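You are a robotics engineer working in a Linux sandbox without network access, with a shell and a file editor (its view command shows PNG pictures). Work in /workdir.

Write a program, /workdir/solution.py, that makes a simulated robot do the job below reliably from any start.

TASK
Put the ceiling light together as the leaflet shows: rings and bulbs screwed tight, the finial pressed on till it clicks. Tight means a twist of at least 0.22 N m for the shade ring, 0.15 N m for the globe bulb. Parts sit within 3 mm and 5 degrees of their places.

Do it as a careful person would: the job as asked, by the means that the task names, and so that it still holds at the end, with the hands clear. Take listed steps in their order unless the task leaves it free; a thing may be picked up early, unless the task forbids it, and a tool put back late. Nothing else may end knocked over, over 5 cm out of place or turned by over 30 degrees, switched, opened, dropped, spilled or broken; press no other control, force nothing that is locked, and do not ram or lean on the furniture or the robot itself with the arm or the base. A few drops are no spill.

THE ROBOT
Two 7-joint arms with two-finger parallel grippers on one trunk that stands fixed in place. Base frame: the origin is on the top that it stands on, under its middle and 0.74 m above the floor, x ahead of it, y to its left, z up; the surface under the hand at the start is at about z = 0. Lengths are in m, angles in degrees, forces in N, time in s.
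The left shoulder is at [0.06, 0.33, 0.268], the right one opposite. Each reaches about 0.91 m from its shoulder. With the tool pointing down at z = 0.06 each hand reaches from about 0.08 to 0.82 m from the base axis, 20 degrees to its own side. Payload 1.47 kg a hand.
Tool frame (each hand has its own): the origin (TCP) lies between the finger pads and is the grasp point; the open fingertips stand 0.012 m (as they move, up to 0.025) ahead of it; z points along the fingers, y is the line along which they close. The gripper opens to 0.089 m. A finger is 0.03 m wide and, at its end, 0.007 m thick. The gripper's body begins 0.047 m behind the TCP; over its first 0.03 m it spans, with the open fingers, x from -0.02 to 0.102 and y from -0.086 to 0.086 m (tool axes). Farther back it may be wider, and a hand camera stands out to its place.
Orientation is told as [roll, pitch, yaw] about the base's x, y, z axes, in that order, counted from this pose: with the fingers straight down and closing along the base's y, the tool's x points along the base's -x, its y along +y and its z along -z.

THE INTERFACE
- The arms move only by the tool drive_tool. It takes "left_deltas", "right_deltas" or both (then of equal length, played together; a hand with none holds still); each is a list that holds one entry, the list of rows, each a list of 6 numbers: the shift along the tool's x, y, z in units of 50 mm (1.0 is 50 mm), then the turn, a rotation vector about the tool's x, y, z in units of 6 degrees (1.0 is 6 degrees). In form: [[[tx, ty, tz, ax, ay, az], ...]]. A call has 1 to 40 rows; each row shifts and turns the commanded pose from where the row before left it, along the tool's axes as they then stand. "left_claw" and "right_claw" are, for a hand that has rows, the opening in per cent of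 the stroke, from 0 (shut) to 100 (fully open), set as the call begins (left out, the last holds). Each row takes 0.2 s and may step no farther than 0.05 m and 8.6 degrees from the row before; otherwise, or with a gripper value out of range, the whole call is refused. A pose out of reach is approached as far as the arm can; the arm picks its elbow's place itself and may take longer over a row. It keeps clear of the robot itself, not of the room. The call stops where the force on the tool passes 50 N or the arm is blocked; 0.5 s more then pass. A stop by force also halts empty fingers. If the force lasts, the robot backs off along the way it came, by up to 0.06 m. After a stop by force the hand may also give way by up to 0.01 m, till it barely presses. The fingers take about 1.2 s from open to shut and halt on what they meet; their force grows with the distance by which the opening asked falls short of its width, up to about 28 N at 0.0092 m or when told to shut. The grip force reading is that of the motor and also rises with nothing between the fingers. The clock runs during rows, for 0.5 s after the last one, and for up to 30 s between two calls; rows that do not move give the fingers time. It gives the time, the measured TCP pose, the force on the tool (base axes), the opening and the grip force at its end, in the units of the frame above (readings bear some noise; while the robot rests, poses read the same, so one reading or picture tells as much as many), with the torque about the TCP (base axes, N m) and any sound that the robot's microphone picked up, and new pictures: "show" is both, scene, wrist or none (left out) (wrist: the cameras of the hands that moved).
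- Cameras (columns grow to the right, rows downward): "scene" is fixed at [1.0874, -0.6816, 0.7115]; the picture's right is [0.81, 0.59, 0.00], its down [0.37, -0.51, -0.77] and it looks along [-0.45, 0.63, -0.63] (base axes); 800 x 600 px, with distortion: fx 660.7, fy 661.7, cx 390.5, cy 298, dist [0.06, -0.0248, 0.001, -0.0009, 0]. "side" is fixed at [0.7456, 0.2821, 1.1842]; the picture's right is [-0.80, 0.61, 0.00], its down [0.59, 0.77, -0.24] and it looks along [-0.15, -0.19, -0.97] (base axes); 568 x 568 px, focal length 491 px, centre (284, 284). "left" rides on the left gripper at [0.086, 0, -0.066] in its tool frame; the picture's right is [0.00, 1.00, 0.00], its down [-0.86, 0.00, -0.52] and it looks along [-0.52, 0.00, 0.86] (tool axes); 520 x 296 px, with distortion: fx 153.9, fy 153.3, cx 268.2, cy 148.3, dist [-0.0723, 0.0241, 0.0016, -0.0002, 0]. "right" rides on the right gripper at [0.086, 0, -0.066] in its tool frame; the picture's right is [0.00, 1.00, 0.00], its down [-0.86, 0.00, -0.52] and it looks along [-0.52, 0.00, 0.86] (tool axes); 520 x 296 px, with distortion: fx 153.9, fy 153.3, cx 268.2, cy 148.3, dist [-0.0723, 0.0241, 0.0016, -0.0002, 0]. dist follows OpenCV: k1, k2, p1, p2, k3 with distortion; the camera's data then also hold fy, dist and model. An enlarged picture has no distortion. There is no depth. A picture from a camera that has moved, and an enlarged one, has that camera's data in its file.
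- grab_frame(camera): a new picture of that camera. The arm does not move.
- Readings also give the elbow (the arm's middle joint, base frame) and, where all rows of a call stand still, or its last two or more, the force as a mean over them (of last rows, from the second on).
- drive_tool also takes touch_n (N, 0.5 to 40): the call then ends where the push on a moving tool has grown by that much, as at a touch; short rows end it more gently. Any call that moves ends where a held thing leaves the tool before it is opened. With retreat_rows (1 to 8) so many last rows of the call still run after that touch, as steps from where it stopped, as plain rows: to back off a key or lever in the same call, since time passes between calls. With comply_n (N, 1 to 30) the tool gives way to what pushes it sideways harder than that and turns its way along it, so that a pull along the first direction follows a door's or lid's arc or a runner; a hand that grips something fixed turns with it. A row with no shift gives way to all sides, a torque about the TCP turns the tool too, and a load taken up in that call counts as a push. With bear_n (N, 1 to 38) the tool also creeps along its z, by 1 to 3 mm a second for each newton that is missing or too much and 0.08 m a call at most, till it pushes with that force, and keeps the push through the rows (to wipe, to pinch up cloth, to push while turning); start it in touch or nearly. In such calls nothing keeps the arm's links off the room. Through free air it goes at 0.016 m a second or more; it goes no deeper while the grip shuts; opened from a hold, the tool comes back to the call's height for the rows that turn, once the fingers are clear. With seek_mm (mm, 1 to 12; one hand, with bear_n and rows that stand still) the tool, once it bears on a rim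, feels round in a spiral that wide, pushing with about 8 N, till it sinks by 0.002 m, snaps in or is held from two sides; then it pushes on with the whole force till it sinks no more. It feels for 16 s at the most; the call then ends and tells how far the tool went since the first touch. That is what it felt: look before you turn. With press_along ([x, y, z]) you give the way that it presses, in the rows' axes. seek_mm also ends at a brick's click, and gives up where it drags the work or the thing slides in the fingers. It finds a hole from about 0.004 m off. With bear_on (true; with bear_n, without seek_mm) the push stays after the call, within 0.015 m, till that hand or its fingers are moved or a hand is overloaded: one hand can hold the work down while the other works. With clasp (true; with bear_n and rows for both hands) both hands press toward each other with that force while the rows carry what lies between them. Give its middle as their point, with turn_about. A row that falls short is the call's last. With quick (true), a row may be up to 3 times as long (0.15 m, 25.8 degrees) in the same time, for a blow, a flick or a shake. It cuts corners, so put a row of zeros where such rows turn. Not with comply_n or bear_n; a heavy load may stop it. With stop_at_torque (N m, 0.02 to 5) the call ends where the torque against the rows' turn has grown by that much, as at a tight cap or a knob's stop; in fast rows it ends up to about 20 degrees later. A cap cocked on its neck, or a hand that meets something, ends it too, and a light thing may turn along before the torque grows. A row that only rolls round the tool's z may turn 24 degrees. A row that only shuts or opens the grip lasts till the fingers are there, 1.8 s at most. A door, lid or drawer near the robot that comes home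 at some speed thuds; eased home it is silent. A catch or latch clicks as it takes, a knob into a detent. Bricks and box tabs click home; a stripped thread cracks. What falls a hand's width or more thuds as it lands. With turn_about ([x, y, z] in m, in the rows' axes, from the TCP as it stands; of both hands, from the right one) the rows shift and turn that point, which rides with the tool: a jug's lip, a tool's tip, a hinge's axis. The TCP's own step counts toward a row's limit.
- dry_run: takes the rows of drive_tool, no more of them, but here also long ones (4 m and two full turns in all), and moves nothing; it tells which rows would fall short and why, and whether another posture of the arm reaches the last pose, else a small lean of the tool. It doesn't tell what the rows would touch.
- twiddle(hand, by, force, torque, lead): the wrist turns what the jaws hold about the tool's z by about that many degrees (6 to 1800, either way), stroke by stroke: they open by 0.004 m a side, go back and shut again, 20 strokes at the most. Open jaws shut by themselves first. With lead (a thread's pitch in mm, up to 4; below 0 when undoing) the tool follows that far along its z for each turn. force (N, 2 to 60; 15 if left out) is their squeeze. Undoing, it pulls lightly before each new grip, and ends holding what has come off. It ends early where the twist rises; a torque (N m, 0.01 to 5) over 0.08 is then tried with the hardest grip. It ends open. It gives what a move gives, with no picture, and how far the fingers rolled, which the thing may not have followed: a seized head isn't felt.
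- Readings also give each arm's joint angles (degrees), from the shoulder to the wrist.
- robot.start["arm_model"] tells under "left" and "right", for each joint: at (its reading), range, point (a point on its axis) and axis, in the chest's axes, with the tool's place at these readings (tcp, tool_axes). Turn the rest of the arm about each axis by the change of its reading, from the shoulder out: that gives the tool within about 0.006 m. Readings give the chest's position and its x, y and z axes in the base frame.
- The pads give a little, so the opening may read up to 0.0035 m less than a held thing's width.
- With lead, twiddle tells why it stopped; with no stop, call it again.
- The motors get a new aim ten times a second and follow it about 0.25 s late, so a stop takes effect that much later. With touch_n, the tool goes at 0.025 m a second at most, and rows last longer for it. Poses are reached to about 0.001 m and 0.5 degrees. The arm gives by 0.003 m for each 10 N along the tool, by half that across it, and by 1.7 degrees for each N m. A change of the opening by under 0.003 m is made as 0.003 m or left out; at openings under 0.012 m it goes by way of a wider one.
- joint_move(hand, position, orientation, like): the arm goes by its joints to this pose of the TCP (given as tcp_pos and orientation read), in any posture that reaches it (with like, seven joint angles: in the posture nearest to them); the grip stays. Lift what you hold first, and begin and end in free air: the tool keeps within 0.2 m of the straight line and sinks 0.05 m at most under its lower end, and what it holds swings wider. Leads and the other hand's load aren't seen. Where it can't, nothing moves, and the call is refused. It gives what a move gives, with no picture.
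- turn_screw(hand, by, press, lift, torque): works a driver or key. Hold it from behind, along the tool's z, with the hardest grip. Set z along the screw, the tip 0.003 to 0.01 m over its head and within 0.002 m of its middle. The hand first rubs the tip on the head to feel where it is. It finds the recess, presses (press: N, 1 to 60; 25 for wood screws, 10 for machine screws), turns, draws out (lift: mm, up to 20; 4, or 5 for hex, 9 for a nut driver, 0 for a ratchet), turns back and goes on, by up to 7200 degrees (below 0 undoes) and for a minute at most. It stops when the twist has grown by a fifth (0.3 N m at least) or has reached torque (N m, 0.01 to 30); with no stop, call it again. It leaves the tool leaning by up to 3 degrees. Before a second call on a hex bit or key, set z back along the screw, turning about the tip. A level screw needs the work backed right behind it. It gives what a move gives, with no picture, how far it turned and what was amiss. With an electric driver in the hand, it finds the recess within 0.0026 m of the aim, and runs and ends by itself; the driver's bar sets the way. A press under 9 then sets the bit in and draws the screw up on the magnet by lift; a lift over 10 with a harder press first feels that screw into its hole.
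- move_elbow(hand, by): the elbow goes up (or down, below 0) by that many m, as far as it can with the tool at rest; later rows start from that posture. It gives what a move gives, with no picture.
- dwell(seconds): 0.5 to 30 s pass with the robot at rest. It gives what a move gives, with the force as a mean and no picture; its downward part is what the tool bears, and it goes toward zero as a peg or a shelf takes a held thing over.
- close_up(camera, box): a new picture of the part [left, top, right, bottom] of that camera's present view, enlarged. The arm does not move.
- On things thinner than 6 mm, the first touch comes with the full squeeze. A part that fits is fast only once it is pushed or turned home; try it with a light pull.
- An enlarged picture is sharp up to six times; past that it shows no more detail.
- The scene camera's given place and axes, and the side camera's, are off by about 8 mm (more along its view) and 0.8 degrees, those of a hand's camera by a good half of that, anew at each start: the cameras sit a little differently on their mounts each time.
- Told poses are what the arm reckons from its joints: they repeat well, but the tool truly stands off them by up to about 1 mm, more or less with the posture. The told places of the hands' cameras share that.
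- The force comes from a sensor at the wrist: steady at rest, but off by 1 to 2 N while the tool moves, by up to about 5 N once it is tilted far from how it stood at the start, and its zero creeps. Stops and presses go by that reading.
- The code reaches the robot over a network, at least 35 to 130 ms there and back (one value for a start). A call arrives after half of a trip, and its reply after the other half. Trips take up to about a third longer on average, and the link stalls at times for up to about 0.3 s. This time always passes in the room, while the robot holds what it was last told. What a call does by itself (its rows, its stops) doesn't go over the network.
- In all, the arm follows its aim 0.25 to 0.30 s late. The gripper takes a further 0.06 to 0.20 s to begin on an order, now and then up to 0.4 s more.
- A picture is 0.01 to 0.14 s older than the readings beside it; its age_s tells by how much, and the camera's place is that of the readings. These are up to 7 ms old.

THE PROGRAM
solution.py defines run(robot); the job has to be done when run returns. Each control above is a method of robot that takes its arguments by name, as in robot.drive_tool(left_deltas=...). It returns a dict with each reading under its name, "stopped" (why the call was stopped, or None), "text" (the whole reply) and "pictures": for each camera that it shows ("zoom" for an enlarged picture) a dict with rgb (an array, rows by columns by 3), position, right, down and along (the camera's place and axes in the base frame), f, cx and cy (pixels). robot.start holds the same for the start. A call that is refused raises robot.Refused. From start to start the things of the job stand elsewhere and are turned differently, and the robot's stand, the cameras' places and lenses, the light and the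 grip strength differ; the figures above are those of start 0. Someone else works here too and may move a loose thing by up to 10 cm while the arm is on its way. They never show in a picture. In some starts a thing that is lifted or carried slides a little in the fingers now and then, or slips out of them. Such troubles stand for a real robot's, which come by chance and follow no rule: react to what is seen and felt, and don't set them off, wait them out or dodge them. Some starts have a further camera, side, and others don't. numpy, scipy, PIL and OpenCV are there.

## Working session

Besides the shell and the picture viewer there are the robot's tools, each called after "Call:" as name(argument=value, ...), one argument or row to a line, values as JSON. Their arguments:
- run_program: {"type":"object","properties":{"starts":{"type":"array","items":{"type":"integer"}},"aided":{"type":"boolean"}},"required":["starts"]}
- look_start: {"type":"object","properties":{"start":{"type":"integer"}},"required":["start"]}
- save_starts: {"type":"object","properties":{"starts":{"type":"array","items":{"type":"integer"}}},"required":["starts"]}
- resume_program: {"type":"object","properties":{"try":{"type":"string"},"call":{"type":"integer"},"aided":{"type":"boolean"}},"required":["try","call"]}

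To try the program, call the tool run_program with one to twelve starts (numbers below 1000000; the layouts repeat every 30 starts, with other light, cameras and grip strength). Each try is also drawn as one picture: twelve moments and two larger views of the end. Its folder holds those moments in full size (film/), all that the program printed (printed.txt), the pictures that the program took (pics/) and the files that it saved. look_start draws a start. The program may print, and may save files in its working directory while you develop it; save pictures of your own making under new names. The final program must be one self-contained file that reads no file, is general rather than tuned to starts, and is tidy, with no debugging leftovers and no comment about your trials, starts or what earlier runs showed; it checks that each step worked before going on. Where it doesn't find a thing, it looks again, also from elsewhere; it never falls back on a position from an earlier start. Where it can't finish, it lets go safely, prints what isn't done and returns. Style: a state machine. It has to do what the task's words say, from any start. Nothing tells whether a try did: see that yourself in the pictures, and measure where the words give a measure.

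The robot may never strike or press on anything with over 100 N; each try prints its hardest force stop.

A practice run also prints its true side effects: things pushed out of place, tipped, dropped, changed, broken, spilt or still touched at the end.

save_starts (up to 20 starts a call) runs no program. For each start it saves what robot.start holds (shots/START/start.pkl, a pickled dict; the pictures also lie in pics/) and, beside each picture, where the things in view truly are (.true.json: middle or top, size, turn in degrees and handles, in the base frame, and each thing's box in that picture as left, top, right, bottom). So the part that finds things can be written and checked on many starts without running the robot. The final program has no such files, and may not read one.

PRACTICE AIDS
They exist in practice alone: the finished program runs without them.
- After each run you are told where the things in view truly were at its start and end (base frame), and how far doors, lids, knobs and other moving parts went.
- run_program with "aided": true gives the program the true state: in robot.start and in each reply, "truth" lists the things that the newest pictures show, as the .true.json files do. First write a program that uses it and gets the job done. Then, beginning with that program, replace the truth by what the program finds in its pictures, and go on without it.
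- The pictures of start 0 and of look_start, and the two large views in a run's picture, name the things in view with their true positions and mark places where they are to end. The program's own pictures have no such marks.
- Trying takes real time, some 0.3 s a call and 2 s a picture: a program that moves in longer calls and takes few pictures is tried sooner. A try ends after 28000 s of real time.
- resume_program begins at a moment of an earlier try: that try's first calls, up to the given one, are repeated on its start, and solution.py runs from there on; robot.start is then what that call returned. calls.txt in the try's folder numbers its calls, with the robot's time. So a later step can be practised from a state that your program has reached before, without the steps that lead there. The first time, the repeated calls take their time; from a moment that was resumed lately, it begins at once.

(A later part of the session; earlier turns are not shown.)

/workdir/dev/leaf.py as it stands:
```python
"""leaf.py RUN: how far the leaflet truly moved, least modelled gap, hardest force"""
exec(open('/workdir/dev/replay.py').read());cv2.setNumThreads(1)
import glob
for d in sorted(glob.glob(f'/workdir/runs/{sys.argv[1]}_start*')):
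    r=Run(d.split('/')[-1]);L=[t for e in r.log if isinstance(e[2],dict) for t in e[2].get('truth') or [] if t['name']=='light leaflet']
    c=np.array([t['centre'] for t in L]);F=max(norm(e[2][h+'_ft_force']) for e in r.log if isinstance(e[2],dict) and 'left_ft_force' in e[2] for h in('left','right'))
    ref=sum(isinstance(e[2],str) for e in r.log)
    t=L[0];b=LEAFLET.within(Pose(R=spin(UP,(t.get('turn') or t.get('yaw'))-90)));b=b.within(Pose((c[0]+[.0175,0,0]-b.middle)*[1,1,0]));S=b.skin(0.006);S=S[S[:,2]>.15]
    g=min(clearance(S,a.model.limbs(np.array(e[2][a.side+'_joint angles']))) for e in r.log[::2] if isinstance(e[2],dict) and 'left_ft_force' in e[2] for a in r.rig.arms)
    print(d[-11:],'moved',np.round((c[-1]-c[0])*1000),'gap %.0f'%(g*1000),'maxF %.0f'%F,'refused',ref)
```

Call:
run_program(
  starts=[6,17,10,30,31,32,33,35,37,38,39,42],
  aided=true,
)

```text
start 6: the program ran to its end; ended at 896 s after 501 calls; force stops 0; side effects: none; picture: runs/024_start6/film.png
truly, at the start (base frame, m): socket sleeve middle [0.724, -0.083, 0.029], turned -160.0 degrees; enamel shade middle [0.674, -0.398, 0.028], turned -53.0 degrees; socket sleeve middle [0.599, -0.243, 0.029], turned 176.0 degrees; enamel shade middle [0.41, -0.331, 0.028], turned 159.0 degrees; socket sleeve middle [0.682, -0.238, 0.029], turned -129.0 degrees; enamel shade middle [0.418, 0.376, 0.028], turned -143.0 degrees; stem tube middle [0.425, -0.185, 0.053], turned 90.0 degrees; shade ring middle [0.595, 0.325, 0.02], turned 90.0 degrees; shade ring middle [0.589, 0.468, 0.02], turned 156.0 degrees; shade ring middle [0.68, 0.325, 0.02], turned 90.0 degrees; globe bulb middle [0.665, 0.235, 0.05], turned 90.0 degrees; globe bulb middle [0.565, 0.235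, 0.05], turned 90.0 degrees; globe bulb middle [0.423, 0.236, 0.031], turned -1.0 degrees; finial middle [0.719, 0.399, 0.023], turned -51.0 degrees; light leaflet middle [0.204, 0.045, 0.133], turned 99.0 degrees; lamp canopy middle [0.55, 0.03, 0.068], turned 90.0 degrees
truly, at the end (base frame, m): socket sleeve middle [0.598, 0.11, 0.049], turned -131.0 degrees; enamel shade middle [0.457, 0.03, 0.082], turned 67.0 degrees; socket sleeve middle [0.598, -0.053, 0.049], turned -155.0 degrees; enamel shade middle [0.598, -0.052, 0.082], turned 97.0 degrees; socket sleeve middle [0.457, 0.029, 0.049], turned -69.0 degrees; enamel shade middle [0.598, 0.11, 0.082], turned 141.0 degrees; stem tube middle [0.551, 0.03, 0.073], turned 48.0 degrees; shade ring middle [0.595, 0.325, 0.02], turned 90.0 degrees; shade ring middle [0.59, 0.468, 0.02], turned 154.0 degrees; shade ring middle [0.68, 0.325, 0.02], turned 90.0 degrees; globe bulb middle [0.665, 0.235, 0.05], turned 90.0 degrees; globe bulb middle [0.565, 0.235, 0.05], turned 90.0 degrees; globe bulb middle [0.423, 0.236, 0.031], turned -1.0 degrees; finial middle [0.551, 0.029, 0.131], turned -126.0 degrees; drop cloth middle [0.222, 0.59, 0.025], its own corners [[0.142, 0.687, 0.007], [0.19, 0.593, 0.001], [0.141, 0.512, 0.04], [0.304, 0.586, 0.003]], 16% lying open

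start 17: the program ran to its end; ended at 960 s after 614 calls; force stops 0; side effects: none; picture: runs/024_start17/film.png
truly, at the start (base frame, m): socket sleeve middle [0.709, -0.155, 0.029], turned -175.0 degrees; enamel shade middle [0.582, -0.374, 0.028], turned -171.0 degrees; socket sleeve middle [0.588, -0.185, 0.029], turned 90.0 degrees; enamel shade middle [0.387, -0.309, 0.028], turned -36.0 degrees; socket sleeve middle [0.501, -0.164, 0.029], turned 65.0 degrees; enamel shade middle [0.467, 0.385, 0.028], turned 90.0 degrees; stem tube middle [0.425, -0.185, 0.053], turned 90.0 degrees; shade ring middle [0.595, 0.325, 0.02], turned 90.0 degrees; shade ring middle [0.595, 0.412, 0.02], turned 90.0 degrees; shade ring middle [0.68, 0.325, 0.02], turned 90.0 degrees; globe bulb middle [0.434, 0.259, 0.031], turned -163.0 degrees; globe bulb middle [0.528, 0.257, 0.031], turned -170.0 degrees; globe bulb middle [0.355, 0.28, 0.019], turned 177.0 degrees; finial middle [0.676, 0.467, 0.023], turned 34.0 degrees; light leaflet middle [0.242, 0.111, 0.133], turned 90.0 degrees; lamp canopy middle [0.55, 0.03, 0.068], turned 90.0 degrees
truly, at the end (base frame, m): socket sleeve middle [0.6, 0.108, 0.049], turned 170.0 degrees; enamel shade middle [0.454, 0.034, 0.081], turned -55.0 degrees; socket sleeve middle [0.455, 0.033, 0.049], turned 132.0 degrees; enamel shade middle [0.593, -0.054, 0.081], turned -97.0 degrees; socket sleeve middle [0.593, -0.054, 0.049], turned 43.0 degrees; enamel shade middle [0.601, 0.108, 0.081], turned 91.0 degrees; stem tube middle [0.55, 0.029, 0.073], turned 133.0 degrees; shade ring middle [0.592, -0.054, 0.077], turned -146.0 degrees; shade ring middle [0.455, 0.033, 0.077], turned -54.0 degrees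; shade ring middle [0.6, 0.108, 0.077], turned 93.0 degrees; globe bulb middle [0.455, 0.033, 0.109], turned 121.0 degrees; globe bulb middle [0.6, 0.108, 0.109], turned 128.0 degrees; globe bulb middle [0.592, -0.054, 0.109], turned -54.0 degrees; finial middle [0.549, 0.029, 0.131], turned -129.0 degrees; drop cloth middle [0.222, 0.59, 0.025], its own corners [[0.142, 0.687, 0.007], [0.19, 0.593, 0.001], [0.141, 0.512, 0.04], [0.304, 0.586, 0.003]], 16% lying open

start 10: the program ran to its end; ended at 992 s after 618 calls; force stops 0; side effects: none; picture: runs/024_start10/film.png
truly, at the start (base frame, m): socket sleeve middle [0.701, -0.198, 0.029], turned 164.0 degrees; enamel shade middle [0.643, -0.401, 0.028], turned 169.0 degrees; socket sleeve middle [0.617, -0.167, 0.029], turned -112.0 degrees; enamel shade middle [0.427, -0.387, 0.028], turned 68.0 degrees; socket sleeve middle [0.542, -0.166, 0.029], turned 88.0 degrees; enamel shade middle [0.447, 0.393, 0.028], turned 87.0 degrees; stem tube middle [0.425, -0.185, 0.053], turned 90.0 degrees; shade ring middle [0.595, 0.325, 0.02], turned 90.0 degrees; shade ring middle [0.583, 0.482, 0.016], turned 149.0 degrees; shade ring middle [0.68, 0.325, 0.02], turned 90.0 degrees; globe bulb middle [0.665, 0.235, 0.05], turned 90.0 degrees; globe bulb middle [0.53, 0.245, 0.031], turned -3.0 degrees; globe bulb middle [0.36, 0.217, 0.027], turned 175.0 degrees; finial middle [0.714, 0.448, 0.023], turned -8.0 degrees; light leaflet middle [0.233, 0.043, 0.133], turned 90.0 degrees; drop cloth middle [0.222, 0.59, 0.025], its own corners [[0.142, 0.687, 0.007], [0.19, 0.593, 0.001], [0.141, 0.512, 0.04], [0.304, 0.586, 0.003]], 16% lying open
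truly, at the end (base frame, m): socket sleeve middle [0.592, -0.053, 0.049], turned -170.0 degrees; enamel shade middle [0.455, 0.036, 0.081], turned -74.0 degrees; socket sleeve middle [0.601, 0.11, 0.049], turned -130.0 degrees; enamel shade middle [0.592, -0.053, 0.081], turned 21.0 degrees; socket sleeve middle [0.456, 0.036, 0.049], turned 130.0 degrees; enamel shade middle [0.601, 0.109, 0.081], turned 84.0 degrees; stem tube middle [0.549, 0.032, 0.073], turned 51.0 degrees; shade ring middle [0.592, -0.053, 0.077], turned -129.0 degrees; shade ring middle [0.6, 0.11, 0.077], turned 172.0 degrees; shade ring middle [0.455, 0.036, 0.077], turned -131.0 degrees; globe bulb middle [0.455, 0.036, 0.109], turned -83.0 degrees; globe bulb middle [0.6, 0.11, 0.109], turned 4.0 degrees; globe bulb middle [0.592, -0.053, 0.109], turned 40.0 degrees; finial middle [0.549, 0.031, 0.131], turned 85.0 degrees; drop cloth middle [0.222, 0.59, 0.025], its own corners [[0.142, 0.687, 0.007], [0.19, 0.593, 0.001], [0.141, 0.512, 0.04], [0.304, 0.586, 0.003]], 16% lying open

start 30: the program ran to its end; ended at 1012 s after 560 calls; force stops 0; side effects: none; picture: runs/024_start30/film.png
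truly, at the start (base frame, m): socket sleeve middle [0.677, -0.224, 0.029], turned -97.0 degrees; enamel shade middle [0.67, -0.354, 0.028], turned -174.0 degrees; socket sleeve middle [0.579, -0.155, 0.029], turned 167.0 degrees; enamel shade middle [0.412, -0.362, 0.028], turned 81.0 degrees; socket sleeve middle [0.498, -0.208, 0.029], turned 48.0 degrees; enamel shade middle [0.436, 0.458, 0.028], turned -39.0 degrees; stem tube middle [0.425, -0.185, 0.053], turned 90.0 degrees; shade ring middle [0.574, 0.323, 0.02], turned 4.0 degrees; shade ring middle [0.569, 0.421, 0.02], turned 92.0 degrees; shade ring middle [0.68, 0.325, 0.02], turned 90.0 degrees; globe bulb middle [0.431, 0.211, 0.031], turned -75.0 degrees; globe bulb middle [0.565, 0.235, 0.05], turned 90.0 degrees; globe bulb middle [0.498, 0.268, 0.031], turned 66.0 degrees; finial middle [0.67, 0.461, 0.023], turned -35.0 degrees; lamp canopy middle [0.55, 0.03, 0.068], turned 90.0 degrees; lamp work board middle [0.555, 0.03, 0.015], turned 90.0 degrees
truly, at the end (base frame, m): socket sleeve middle [0.598, 0.111, 0.049], turned 159.0 degrees; enamel shade middle [0.458, 0.029, 0.081], turned -40.0 degrees; socket sleeve middle [0.457, 0.029, 0.049], turned 166.0 degrees; enamel shade middle [0.599, -0.052, 0.082], turned 23.0 degrees; socket sleeve middle [0.598, -0.052, 0.049], turned 94.0 degrees; enamel shade middle [0.599, 0.11, 0.082], turned -29.0 degrees; stem tube middle [0.551, 0.03, 0.073], turned 95.0 degrees; shade ring middle [0.574, 0.323, 0.02], turned 4.0 degrees; shade ring middle [0.457, 0.029, 0.077], turned 114.0 degrees; shade ring middle [0.685, 0.326, 0.02], turned 90.0 degrees; globe bulb middle [0.432, 0.211, 0.031], turned -75.0 degrees; globe bulb middle [0.565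, 0.235, 0.05], turned 90.0 degrees; globe bulb middle [0.498, 0.268, 0.031], turned 66.0 degrees; finial middle [0.551, 0.029, 0.131], turned 114.0 degrees; drop cloth middle [0.222, 0.59, 0.025], its own corners [[0.142, 0.687, 0.007], [0.19, 0.593, 0.001], [0.141, 0.512, 0.04], [0.304, 0.586, 0.003]], 16% lying open

start 31: the program ran to its end; ended at 918 s after 555 calls; force stops 0; side effects: none; picture: runs/024_start31/film.png
truly, at the start (base frame, m): socket sleeve middle [0.692, -0.229, 0.029], turned -52.0 degrees; enamel shade middle [0.666, -0.468, 0.026], turned 72.0 degrees; socket sleeve middle [0.588, -0.235, 0.029], turned 90.0 degrees; enamel shade middle [0.423, -0.39, 0.028], turned -171.0 degrees; socket sleeve middle [0.505, -0.26, 0.029], turned 94.0 degrees; enamel shade middle [0.467, 0.335, 0.028], turned 90.0 degrees; stem tube middle [0.425, -0.235, 0.053], turned 90.0 degrees; shade ring middle [0.577, 0.263, 0.02], turned 175.0 degrees; shade ring middle [0.652, 0.433, 0.016], turned 29.0 degrees; shade ring middle [0.68, 0.275, 0.02], turned 90.0 degrees; globe bulb middle [0.665, 0.185, 0.05], turned 90.0 degrees; globe bulb middle [0.565, 0.185, 0.05], turned 90.0 degrees; globe bulb middle [0.465, 0.185, 0.05], turned 90.0 degrees; finial middle [0.68, 0.362, 0.029], turned 90.0 degrees; lamp canopy middle [0.55, -0.02, 0.068], turned 90.0 degrees; light leaflet middle [0.226, -0.033, 0.133], turned 90.0 degrees
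truly, at the end (base frame, m): socket sleeve middle [0.457, -0.016, 0.049], turned 9.0 degrees; enamel shade middle [0.457, -0.016, 0.081], turned -150.0 degrees; socket sleeve middle [0.595, -0.103, 0.049], turned 102.0 degrees; enamel shade middle [0.594, -0.103, 0.081], turned 154.0 degrees; socket sleeve middle [0.6, 0.06, 0.049], turned 167.0 degrees; enamel shade middle [0.6, 0.059, 0.081], turned 86.0 degrees; stem tube middle [0.551, -0.019, 0.073], turned 146.0 degrees; shade ring middle [0.595, -0.103, 0.077], turned -30.0 degrees; shade ring middle [0.457, -0.016, 0.077], turned 141.0 degrees; shade ring middle [0.601, 0.06, 0.077], turned 154.0 degrees; globe bulb middle [0.457, -0.016, 0.109], turned 172.0 degrees; globe bulb middle [0.601, 0.06, 0.109], turned 128.0 degrees; globe bulb middle [0.595, -0.103, 0.109], turned -36.0 degrees; finial middle [0.551, -0.02, 0.131], turned 12.0 degrees; drop cloth middle [0.222, 0.54, 0.025], its own corners [[0.142, 0.637, 0.007], [0.19, 0.543, 0.001], [0.141, 0.462, 0.04], [0.304, 0.536, 0.003]], 16% lying open

start 32: the program ran to its end; ended at 1079 s after 637 calls; force stops 0; side effects: none; picture: runs/024_start32/film.png
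truly, at the start (base frame, m): socket sleeve middle [0.711, -0.167, 0.029], turned 141.0 degrees; enamel shade middle [0.637, -0.291, 0.028], turned 90.0 degrees; socket sleeve middle [0.588, -0.185, 0.029], turned 90.0 degrees; enamel shade middle [0.421, -0.382, 0.028], turned -171.0 degrees; socket sleeve middle [0.506, -0.185, 0.029], turned 90.0 degrees; enamel shade middle [0.432, 0.415, 0.028], turned -115.0 degrees; stem tube middle [0.425, -0.185, 0.053], turned 90.0 degrees; shade ring middle [0.595, 0.325, 0.02], turned 90.0 degrees; shade ring middle [0.567, 0.41, 0.02], turned 173.0 degrees; shade ring middle [0.519, 0.224, 0.02], turned -145.0 degrees; globe bulb middle [0.665, 0.235, 0.05], turned 90.0 degrees; globe bulb middle [0.424, 0.293, 0.031], turned 127.0 degrees; globe bulb middle [0.437, 0.209, 0.031], turned -79.0 degrees; finial middle [0.724, 0.41, 0.023], turned 48.0 degrees; lamp canopy middle [0.55, 0.03, 0.068], turned 90.0 degrees; lamp work board middle [0.555, 0.03, 0.015], turned 90.0 degrees
truly, at the end (base frame, m): socket sleeve middle [0.595, -0.053, 0.049], turned 126.0 degrees; enamel shade middle [0.457, 0.03, 0.081], turned -153.0 degrees; socket sleeve middle [0.456, 0.03, 0.049], turned 103.0 degrees; enamel shade middle [0.597, -0.053, 0.081], turned -4.0 degrees; socket sleeve middle [0.598, 0.111, 0.049], turned 89.0 degrees; enamel shade middle [0.597, 0.11, 0.081], turned -117.0 degrees; stem tube middle [0.55, 0.03, 0.073], turned 91.0 degrees; shade ring middle [0.597, 0.11, 0.077], turned 141.0 degrees; shade ring middle [0.456, 0.03, 0.077], turned -31.0 degrees; shade ring middle [0.596, -0.052, 0.077], turned -35.0 degrees; globe bulb middle [0.456, 0.03, 0.109], turned -82.0 degrees; globe bulb middle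 [0.597, 0.11, 0.109], turned 95.0 degrees; globe bulb middle [0.596, -0.052, 0.109], turned -112.0 degrees; finial middle [0.55, 0.029, 0.131], turned 107.0 degrees; drop cloth middle [0.222, 0.59, 0.025], its own corners [[0.142, 0.687, 0.007], [0.19, 0.593, 0.001], [0.141, 0.512, 0.04], [0.304, 0.586, 0.003]], 16% lying open

start 33: the program ran to its end; ended at 972 s after 587 calls; force stops 0; side effects: none; picture: runs/024_start33/film.png
truly, at the start (base frame, m): socket sleeve middle [0.719, -0.198, 0.029], turned 7.0 degrees; enamel shade middle [0.649, -0.38, 0.028], turned 30.0 degrees; socket sleeve middle [0.601, -0.197, 0.029], turned -93.0 degrees; enamel shade middle [0.44, -0.296, 0.028], turned -91.0 degrees; socket sleeve middle [0.506, -0.185, 0.029], turned 90.0 degrees; enamel shade middle [0.412, 0.436, 0.028], turned 169.0 degrees; stem tube middle [0.425, -0.185, 0.053], turned 90.0 degrees; shade ring middle [0.595, 0.325, 0.02], turned 90.0 degrees; shade ring middle [0.606, 0.507, 0.008], turned 90.0 degrees; shade ring middle [0.68, 0.325, 0.02], turned 90.0 degrees; globe bulb middle [0.665, 0.235, 0.05], turned 90.0 degrees; globe bulb middle [0.605, 0.255, 0.031], turned -3.0 degrees; globe bulb middle [0.413, 0.29, 0.031], turned 157.0 degrees; finial middle [0.686, 0.449, 0.023], turned -43.0 degrees; light leaflet middle [0.202, -0.059, 0.133], turned 95.0 degrees; lamp canopy middle [0.55, 0.03, 0.068], turned 90.0 degrees
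truly, at the end (base frame, m): socket sleeve middle [0.593, -0.054, 0.049], turned 0.0 degrees; enamel shade middle [0.458, 0.036, 0.081], turned 145.0 degrees; socket sleeve middle [0.456, 0.036, 0.049], turned -37.0 degrees; enamel shade middle [0.593, -0.054, 0.081], turned -141.0 degrees; socket sleeve middle [0.604, 0.108, 0.049], turned 71.0 degrees; enamel shade middle [0.604, 0.108, 0.081], turned 166.0 degrees; stem tube middle [0.552, 0.03, 0.073], turned 145.0 degrees; shade ring middle [0.593, -0.054, 0.077], turned -101.0 degrees; shade ring middle [0.457, 0.036, 0.077], turned -121.0 degrees; shade ring middle [0.603, 0.109, 0.077], turned 152.0 degrees; globe bulb middle [0.457, 0.036, 0.109], turned -68.0 degrees; globe bulb middle [0.603, 0.109, 0.109], turned 69.0 degrees; globe bulb middle [0.593, -0.054, 0.109], turned -112.0 degrees; finial middle [0.551, 0.03, 0.131], turned 44.0 degrees; drop cloth middle [0.222, 0.59, 0.025], its own corners [[0.142, 0.687, 0.007], [0.19, 0.593, 0.001], [0.141, 0.512, 0.04], [0.304, 0.586, 0.003]], 16% lying open

start 35: the program ran to its end; ended at 1003 s after 584 calls; force stops 0; side effects: none; picture: runs/024_start35/film.png
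truly, at the start (base frame, m): socket sleeve middle [0.667, -0.221, 0.029], turned 87.0 degrees; enamel shade middle [0.645, -0.393, 0.028], turned 69.0 degrees; socket sleeve middle [0.588, -0.185, 0.029], turned 90.0 degrees; enamel shade middle [0.395, -0.384, 0.028], turned -124.0 degrees; socket sleeve middle [0.501, -0.16, 0.029], turned -154.0 degrees; enamel shade middle [0.414, 0.375, 0.028], turned 5.0 degrees; stem tube middle [0.425, -0.185, 0.053], turned 90.0 degrees; shade ring middle [0.595, 0.325, 0.02], turned 90.0 degrees; shade ring middle [0.623, 0.468, 0.02], turned -82.0 degrees; shade ring middle [0.68, 0.325, 0.02], turned 90.0 degrees; globe bulb middle [0.635, 0.274, 0.031], turned 103.0 degrees; globe bulb middle [0.565, 0.235, 0.05], turned 90.0 degrees; globe bulb middle [0.391, 0.266, 0.028], turned 123.0 degrees; finial middle [0.707, 0.132, 0.023], turned 31.0 degrees; light leaflet middle [0.225, -0.042, 0.133], turned 80.0 degrees; lamp canopy middle [0.55, 0.03, 0.068], turned 90.0 degrees
truly, at the end (base frame, m): socket sleeve middle [0.594, -0.053, 0.049], turned 85.0 degrees; enamel shade middle [0.457, 0.032, 0.081], turned -175.0 degrees; socket sleeve middle [0.455, 0.032, 0.049], turned 133.0 degrees; enamel shade middle [0.594, -0.053, 0.081], turned 68.0 degrees; socket sleeve middle [0.599, 0.11, 0.049], turned -125.0 degrees; enamel shade middle [0.598, 0.11, 0.081], turned -1.0 degrees; stem tube middle [0.549, 0.029, 0.073], turned 73.0 degrees; shade ring middle [0.594, -0.053, 0.077], turned -115.0 degrees; shade ring middle [0.455, 0.031, 0.077], turned 60.0 degrees; shade ring middle [0.598, 0.109, 0.077], turned 155.0 degrees; globe bulb middle [0.455, 0.031, 0.109], turned 107.0 degrees; globe bulb middle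 [0.598, 0.109, 0.109], turned -82.0 degrees; globe bulb middle [0.594, -0.053, 0.109], turned 100.0 degrees; finial middle [0.549, 0.029, 0.131], turned 66.0 degrees; drop cloth middle [0.222, 0.59, 0.025], its own corners [[0.142, 0.687, 0.007], [0.19, 0.593, 0.001], [0.141, 0.512, 0.04], [0.304, 0.586, 0.003]], 16% lying open

start 37: the program ran to its end; ended at 1005 s after 618 calls; force stops 0; side effects: none; picture: runs/024_start37/film.png
truly, at the start (base frame, m): socket sleeve middle [0.682, -0.159, 0.029], turned 123.0 degrees; enamel shade middle [0.578, -0.408, 0.028], turned -105.0 degrees; socket sleeve middle [0.589, -0.169, 0.029], turned 128.0 degrees; enamel shade middle [0.386, -0.313, 0.028], turned 75.0 degrees; socket sleeve middle [0.506, -0.185, 0.029], turned 90.0 degrees; enamel shade middle [0.428, 0.38, 0.028], turned -152.0 degrees; stem tube middle [0.425, -0.185, 0.053], turned 90.0 degrees; shade ring middle [0.582, 0.329, 0.02], turned 106.0 degrees; shade ring middle [0.653, 0.445, 0.02], turned 97.0 degrees; shade ring middle [0.683, 0.314, 0.02], turned 3.0 degrees; globe bulb middle [0.665, 0.235, 0.05], turned 90.0 degrees; globe bulb middle [0.587, 0.266, 0.031], turned 113.0 degrees; globe bulb middle [0.426, 0.238, 0.031], turned -2.0 degrees; finial middle [0.713, 0.423, 0.023], turned -81.0 degrees; lamp canopy middle [0.55, 0.03, 0.068], turned 90.0 degrees; light leaflet middle [0.214, 0.01, 0.133], turned 84.0 degrees
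truly, at the end (base frame, m): socket sleeve middle [0.455, 0.028, 0.049], turned 134.0 degrees; enamel shade middle [0.456, 0.028, 0.081], turned -109.0 degrees; socket sleeve middle [0.597, 0.111, 0.049], turned 156.0 degrees; enamel shade middle [0.598, -0.052, 0.081], turned 13.0 degrees; socket sleeve middle [0.598, -0.053, 0.049], turned 75.0 degrees; enamel shade middle [0.596, 0.111, 0.081], turned -156.0 degrees; stem tube middle [0.55, 0.028, 0.073], turned 93.0 degrees; shade ring middle [0.596, 0.111, 0.077], turned 125.0 degrees; shade ring middle [0.456, 0.028, 0.077], turned -92.0 degrees; shade ring middle [0.597, -0.052, 0.077], turned 174.0 degrees; globe bulb middle [0.456, 0.028, 0.109], turned -83.0 degrees; globe bulb middle [0.596, 0.111, 0.109], turned 108.0 degrees; globe bulb middle [0.597, -0.052, 0.109], turned 96.0 degrees; finial middle [0.55, 0.029, 0.131], turned 78.0 degrees; drop cloth middle [0.222, 0.59, 0.025], its own corners [[0.142, 0.687, 0.007], [0.19, 0.593, 0.001], [0.141, 0.512, 0.04], [0.304, 0.586, 0.003]], 16% lying open

start 38: the program ran to its end; ended at 1153 s after 705 calls; force stops 0; side effects: none; picture: runs/024_start38/film.png
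truly, at the start (base frame, m): socket sleeve middle [0.723, -0.199, 0.029], turned 112.0 degrees; enamel shade middle [0.656, -0.37, 0.028], turned 144.0 degrees; socket sleeve middle [0.602, -0.211, 0.029], turned 179.0 degrees; enamel shade middle [0.378, -0.355, 0.026], turned 47.0 degrees; socket sleeve middle [0.519, -0.185, 0.029], turned -69.0 degrees; enamel shade middle [0.487, 0.439, 0.028], turned 95.0 degrees; stem tube middle [0.425, -0.185, 0.053], turned 90.0 degrees; shade ring middle [0.595, 0.325, 0.02], turned 90.0 degrees; shade ring middle [0.35, 0.308, 0.008], turned -161.0 degrees; shade ring middle [0.68, 0.325, 0.02], turned 90.0 degrees; globe bulb middle [0.496, 0.318, 0.031], turned -155.0 degrees; globe bulb middle [0.525, 0.22, 0.031], turned -107.0 degrees; globe bulb middle [0.407, 0.226, 0.031], turned -34.0 degrees; finial middle [0.705, 0.263, 0.023], turned 174.0 degrees; light leaflet middle [0.232, 0.02, 0.133], turned 91.0 degrees; lamp canopy middle [0.55, 0.03, 0.068], turned 90.0 degrees
truly, at the end (base frame, m): socket sleeve middle [0.594, -0.052, 0.049], turned 96.0 degrees; enamel shade middle [0.455, 0.033, 0.081], turned -135.0 degrees; socket sleeve middle [0.454, 0.033, 0.049], turned -168.0 degrees; enamel shade middle [0.594, -0.052, 0.081], turned -2.0 degrees; socket sleeve middle [0.598, 0.111, 0.049], turned -86.0 degrees; enamel shade middle [0.598, 0.11, 0.081], turned 154.0 degrees; stem tube middle [0.549, 0.031, 0.073], turned 54.0 degrees; shade ring middle [0.594, -0.052, 0.077], turned -55.0 degrees; shade ring middle [0.455, 0.033, 0.077], turned -80.0 degrees; shade ring middle [0.598, 0.111, 0.077], turned 109.0 degrees; globe bulb middle [0.455, 0.033, 0.109], turned -146.0 degrees; globe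 bulb middle [0.598, 0.111, 0.109], turned 86.0 degrees; globe bulb middle [0.594, -0.052, 0.109], turned 113.0 degrees; finial middle [0.549, 0.031, 0.131], turned 98.0 degrees; drop cloth middle [0.222, 0.59, 0.025], its own corners [[0.142, 0.687, 0.007], [0.19, 0.593, 0.001], [0.141, 0.512, 0.04], [0.304, 0.586, 0.003]], 16% lying open

start 39: the program ran to its end; ended at 1072 s after 650 calls; force stops 0; side effects: none; picture: runs/024_start39/film.png
truly, at the start (base frame, m): socket sleeve middle [0.671, -0.195, 0.029], turned -111.0 degrees; enamel shade middle [0.629, -0.414, 0.028], turned 1.0 degrees; socket sleeve middle [0.592, -0.268, 0.029], turned -82.0 degrees; enamel shade middle [0.454, -0.474, 0.025], turned -87.0 degrees; socket sleeve middle [0.506, -0.235, 0.029], turned 90.0 degrees; enamel shade middle [0.428, 0.383, 0.028], turned -159.0 degrees; stem tube middle [0.425, -0.235, 0.053], turned 90.0 degrees; shade ring middle [0.595, 0.275, 0.02], turned 90.0 degrees; shade ring middle [0.594, 0.447, 0.014], turned -30.0 degrees; shade ring middle [0.68, 0.275, 0.02], turned 90.0 degrees; globe bulb middle [0.629, 0.215, 0.031], turned 117.0 degrees; globe bulb middle [0.364, 0.234, 0.019], turned 159.0 degrees; globe bulb middle [0.489, 0.218, 0.031], turned -125.0 degrees; finial middle [0.683, 0.334, 0.023], turned 42.0 degrees; lamp canopy middle [0.55, -0.02, 0.068], turned 90.0 degrees; light leaflet middle [0.197, 0.017, 0.133], turned 88.0 degrees
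truly, at the end (base frame, m): socket sleeve middle [0.595, -0.103, 0.049], turned -98.0 degrees; enamel shade middle [0.457, -0.017, 0.081], turned 60.0 degrees; socket sleeve middle [0.458, -0.017, 0.049], turned -70.0 degrees; enamel shade middle [0.596, -0.103, 0.081], turned -14.0 degrees; socket sleeve middle [0.602, 0.06, 0.049], turned 57.0 degrees; enamel shade middle [0.599, 0.059, 0.081], turned -56.0 degrees; stem tube middle [0.552, -0.019, 0.073], turned 92.0 degrees; shade ring middle [0.596, -0.102, 0.077], turned 168.0 degrees; shade ring middle [0.601, 0.06, 0.077], turned -115.0 degrees; shade ring middle [0.457, -0.017, 0.077], turned -41.0 degrees; globe bulb middle [0.457, -0.017, 0.109], turned 91.0 degrees; globe bulb middle [0.601, 0.06, 0.109], turned 109.0 degrees; globe bulb middle [0.596, -0.102, 0.109], turned 155.0 degrees; finial middle [0.551, -0.02, 0.131], turned 94.0 degrees; drop cloth middle [0.222, 0.54, 0.025], its own corners [[0.142, 0.637, 0.007], [0.19, 0.543, 0.001], [0.141, 0.462, 0.04], [0.304, 0.536, 0.003]], 16% lying open

start 42: the program ran to its end; ended at 1036 s after 594 calls; force stops 0; side effects: none; picture: runs/024_start42/film.png
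truly, at the start (base frame, m): socket sleeve middle [0.62, -0.235, 0.029], turned 90.0 degrees; enamel shade middle [0.615, -0.403, 0.028], turned -35.0 degrees; socket sleeve middle [0.538, -0.235, 0.029], turned 90.0 degrees; enamel shade middle [0.327, -0.363, 0.026], turned 79.0 degrees; socket sleeve middle [0.46, -0.294, 0.029], turned 5.0 degrees; enamel shade middle [0.355, 0.35, 0.028], turned 58.0 degrees; stem tube middle [0.375, -0.235, 0.053], turned 90.0 degrees; shade ring middle [0.545, 0.275, 0.02], turned 90.0 degrees; shade ring middle [0.557, 0.404, 0.02], turned -127.0 degrees; shade ring middle [0.63, 0.275, 0.02], turned 90.0 degrees; globe bulb middle [0.615, 0.185, 0.05], turned 90.0 degrees; globe bulb middle [0.355, 0.202, 0.031], turned -81.0 degrees; globe bulb middle [0.415, 0.185, 0.05], turned 90.0 degrees; finial middle [0.649, 0.342, 0.023], turned -84.0 degrees; light leaflet middle [0.171, 0.015, 0.133], turned 87.0 degrees; lamp canopy middle [0.5, -0.02, 0.068], turned 90.0 degrees
truly, at the end (base frame, m): socket sleeve middle [0.549, 0.061, 0.049], turned 119.0 degrees; enamel shade middle [0.546, -0.102, 0.081], turned -8.0 degrees; socket sleeve middle [0.546, -0.102, 0.049], turned 119.0 degrees; enamel shade middle [0.407, -0.019, 0.081], turned 1.0 degrees; socket sleeve middle [0.407, -0.018, 0.049], turned 19.0 degrees; enamel shade middle [0.55, 0.061, 0.081], turned -63.0 degrees; stem tube middle [0.501, -0.02, 0.073], turned 83.0 degrees; shade ring middle [0.546, -0.102, 0.077], turned -126.0 degrees; shade ring middle [0.406, -0.018, 0.077], turned 34.0 degrees; shade ring middle [0.548, 0.061, 0.077], turned 126.0 degrees; globe bulb middle [0.406, -0.018, 0.109], turned -179.0 degrees; globe bulb middle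 [0.548, 0.061, 0.109], turned 128.0 degrees; globe bulb middle [0.546, -0.102, 0.109], turned -128.0 degrees; finial middle [0.5, -0.02, 0.131], turned 94.0 degrees; drop cloth middle [0.172, 0.54, 0.025], its own corners [[0.092, 0.637, 0.007], [0.14, 0.543, 0.001], [0.091, 0.462, 0.04], [0.254, 0.536, 0.003]], 16% lying open
```

```bash
cd /workdir && python dev/show.py 024 6 30 | cut -c1-230 | awk 'NR<=60'
```

```text
===== 024_start6 twists
#130 finial l 721,400,23 t93 l0 f1.6/.68 f1.4/.82 L0.4/.74 !#142 joint_move it found no way there; nothing moved L0.4/.83 !#146 joint_move it found no way there; nothing moved L0.2/.82 !#150 joint_move it found no way there; nothi
#163 finial l 720,401,23 t93 l0 f1.8/.69 f1.4/.82 L0.7/.71 !#174 joint_move it found no way there; nothing moved L0.1/.82 !#178 joint_move it found no way there; nothing moved L0.6/.80 !#182 joint_move it found no way there; nothi
#195 finial l 720,401,23 t93 l0 f0.7/.67 f0.9/.83 L1.1/.74 L0.7/.46! seek![0.0023, 0.0002, -0.0009] ins-1.2 l96 chk1.3,0.4 t0.0/.47 n4 press snap chk1.4,-2.4 t0.0/.47 n5
#321 ring l 681,325,20 t0 l0 f0.8/.69 f0.4/.61 L0.6/.74 !#333 joint_move it found no way there; nothing moved L0.9/.76 !#337 joint_move it found no way there; nothing moved L1.7/.63 !#341 joint_move it found no way there; nothing 
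#354 ring l 596,325,20 t0 l0 f0.8/.64 f0.8/.57 L1.0/.74 !#365 joint_move it found no way there; nothing moved L1.5/.72 !#369 joint_move it found no way there; nothing moved L1.5/.69 !#373 joint_move it found no way there; nothing 
#386 ring l 590,468,20 t0 l0 f0.8/.66 f0.7/.57 L1.0/.73 !#397 joint_move it found no way there; nothing moved L1.6/.66 !#402 joint_move it found no way there; nothing moved L1.7/.67 !#406 joint_move it found no way there; nothing 
#419 ring l 596,325,20 t0 l0 f0.8/.66 f0.4/.58 L1.4/.78 !#430 joint_move it found no way there; nothing moved L0.9/.79 !#434 joint_move it found no way there; nothing moved L1.3/.74 !#438 joint_move it found no way there; nothing 
#451 ring l 591,468,20 t0 l0 f0.6/.70 f0.4/.57 L1.4/.78 !#462 joint_move it found no way there; nothing moved L1.6/.78 !#466 joint_move it found no way there; nothing moved L1.4/.74 !#470 joint_move it found no way there; nothing 
#483 ring l 596,325,20 t0 l0 f1.0/.66 f0.5/.67 L0.8/.75 !#494 joint_move it found no way there; nothing moved !Not fitted: 3 x shade ring, 3 x globe bulb. Last trouble: it found no way there; nothing moved. !cpu 384.873648338 sim 
===== 024_start30 twists 0.62
#32 sleeve r 679,-224,29 t0 l0 f1.4/.80 fNone/.00! !#32 approach the socket sleeve doesn't lie as it did found!sleeve 673,-165,29 e1.7
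#143 finial l 671,460,23 t93 l50 f2.2/.68 f2.3/.64 L2.3/.74 !#155 joint_move it found no way there; nothing moved L1.5/.74 !#159 joint_move it found no way there; nothing moved L1.3/.59 !#163 joint_move it found no way there; noth
#247 shade r 672,-354,27 t0 l15 f1.5/.75 f1.9/.63 !#257stopped in row 8 (right hand): the held thing left the tool; the commanded pose is now the measured one'] !#255 grasp stopped in row 8 (right hand): the held thing left the to
#288 shade l 436,457,27 t0 l15 f1.4/.59 f1.7/.48! L0.7/.59 L0.9/.58 ins0.7 l14 chk1.1,1.1 t0.0/.66 n8
#373 ring l 680,325,20 t0 l0 f0.9/.70 f1.1/.75 L0.5/.74 !#385 joint_move it found no way there; nothing moved L1.3/.63 !#390 joint_move it found no way there; nothing moved L1.4/.66 !#394 joint_move it found no way there; nothing 
#408 ring l 681,325,20 t0 l0 f0.5/.67 f0.3/.73 L0.5/.73 !#419 joint_move it found no way there; nothing moved L0.7/.66 !#424 joint_move it found no way there; nothing moved L1.4/.77 !#428 joint_move it found no way there; nothing 
#442 ring l 685,328,20 t0 l0 f0.0/.68 f0.3/.74 L0.5/.71 !#453 joint_move it found no way there; nothing moved L1.0/.73 !#458 joint_move it found no way there; nothing moved L1.0/.76 !#462 joint_move it found no way there; nothing 
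#475 ring l 685,329,20 t0 l0 f0.3/.71 f0.4/.78 L0.7/.78 !#486 joint_move it found no way there; nothing moved L0.4/.77 !#491 joint_move it found no way there; nothing moved L0.7/.78 !#495 joint_move it found no way there; nothing 
#508 ring l 684,328,20 t0 l0 f1.2/.69 f1.1/.73 L1.0/.82 !#519 joint_move it found no way there; nothing moved L1.2/.79 !#524 joint_move it found no way there; nothing moved L1.1/.77 !#528 joint_move it found no way there; nothing 
#541 ring l 684,327,20 t0 l0 f1.4/.72 f0.8/.70 L0.6/.75 !#552 joint_move it found no way there; nothing moved !Not fitted: 2 x shade ring, 3 x globe bulb. Last trouble: it found no way there; nothing moved. !cpu 336.602095958 sim 
```

```bash
cd /workdir; ls; python dev/leaf.py 024 2>&1 | tail -20
```

```text
__pycache__
dev
pics
runs
shots
solution.py
src
src_015
src_020
src_021
src_024
start0
t1.py
tmp
024_start10 moved [0. 0. 0.] gap 5 maxF 24 refused 0
024_start17 moved [0. 0. 0.] gap 21 maxF 12 refused 0
024_start30 moved [0. 0. 0.] gap 14 maxF 21 refused 19
024_start31 moved [0. 0. 0.] gap 24 maxF 14 refused 0
024_start32 moved [0. 0. 0.] gap 14 maxF 23 refused 0
024_start33 moved [0. 0. 0.] gap 10 maxF 24 refused 0
024_start35 moved [0. 0. 0.] gap 16 maxF 21 refused 0
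024_start37 moved [0. 0. 0.] gap 19 maxF 18 refused 0
024_start38 moved [0. 0. 0.] gap 21 maxF 15 refused 0
024_start39 moved [0. 0. 0.] gap 0 maxF 26 refused 0
024_start42 moved [0. 0. 0.] gap 7 maxF 16 refused 0
/024_start6 moved [0. 0. 0.] gap 0 maxF 24 refused 22
```

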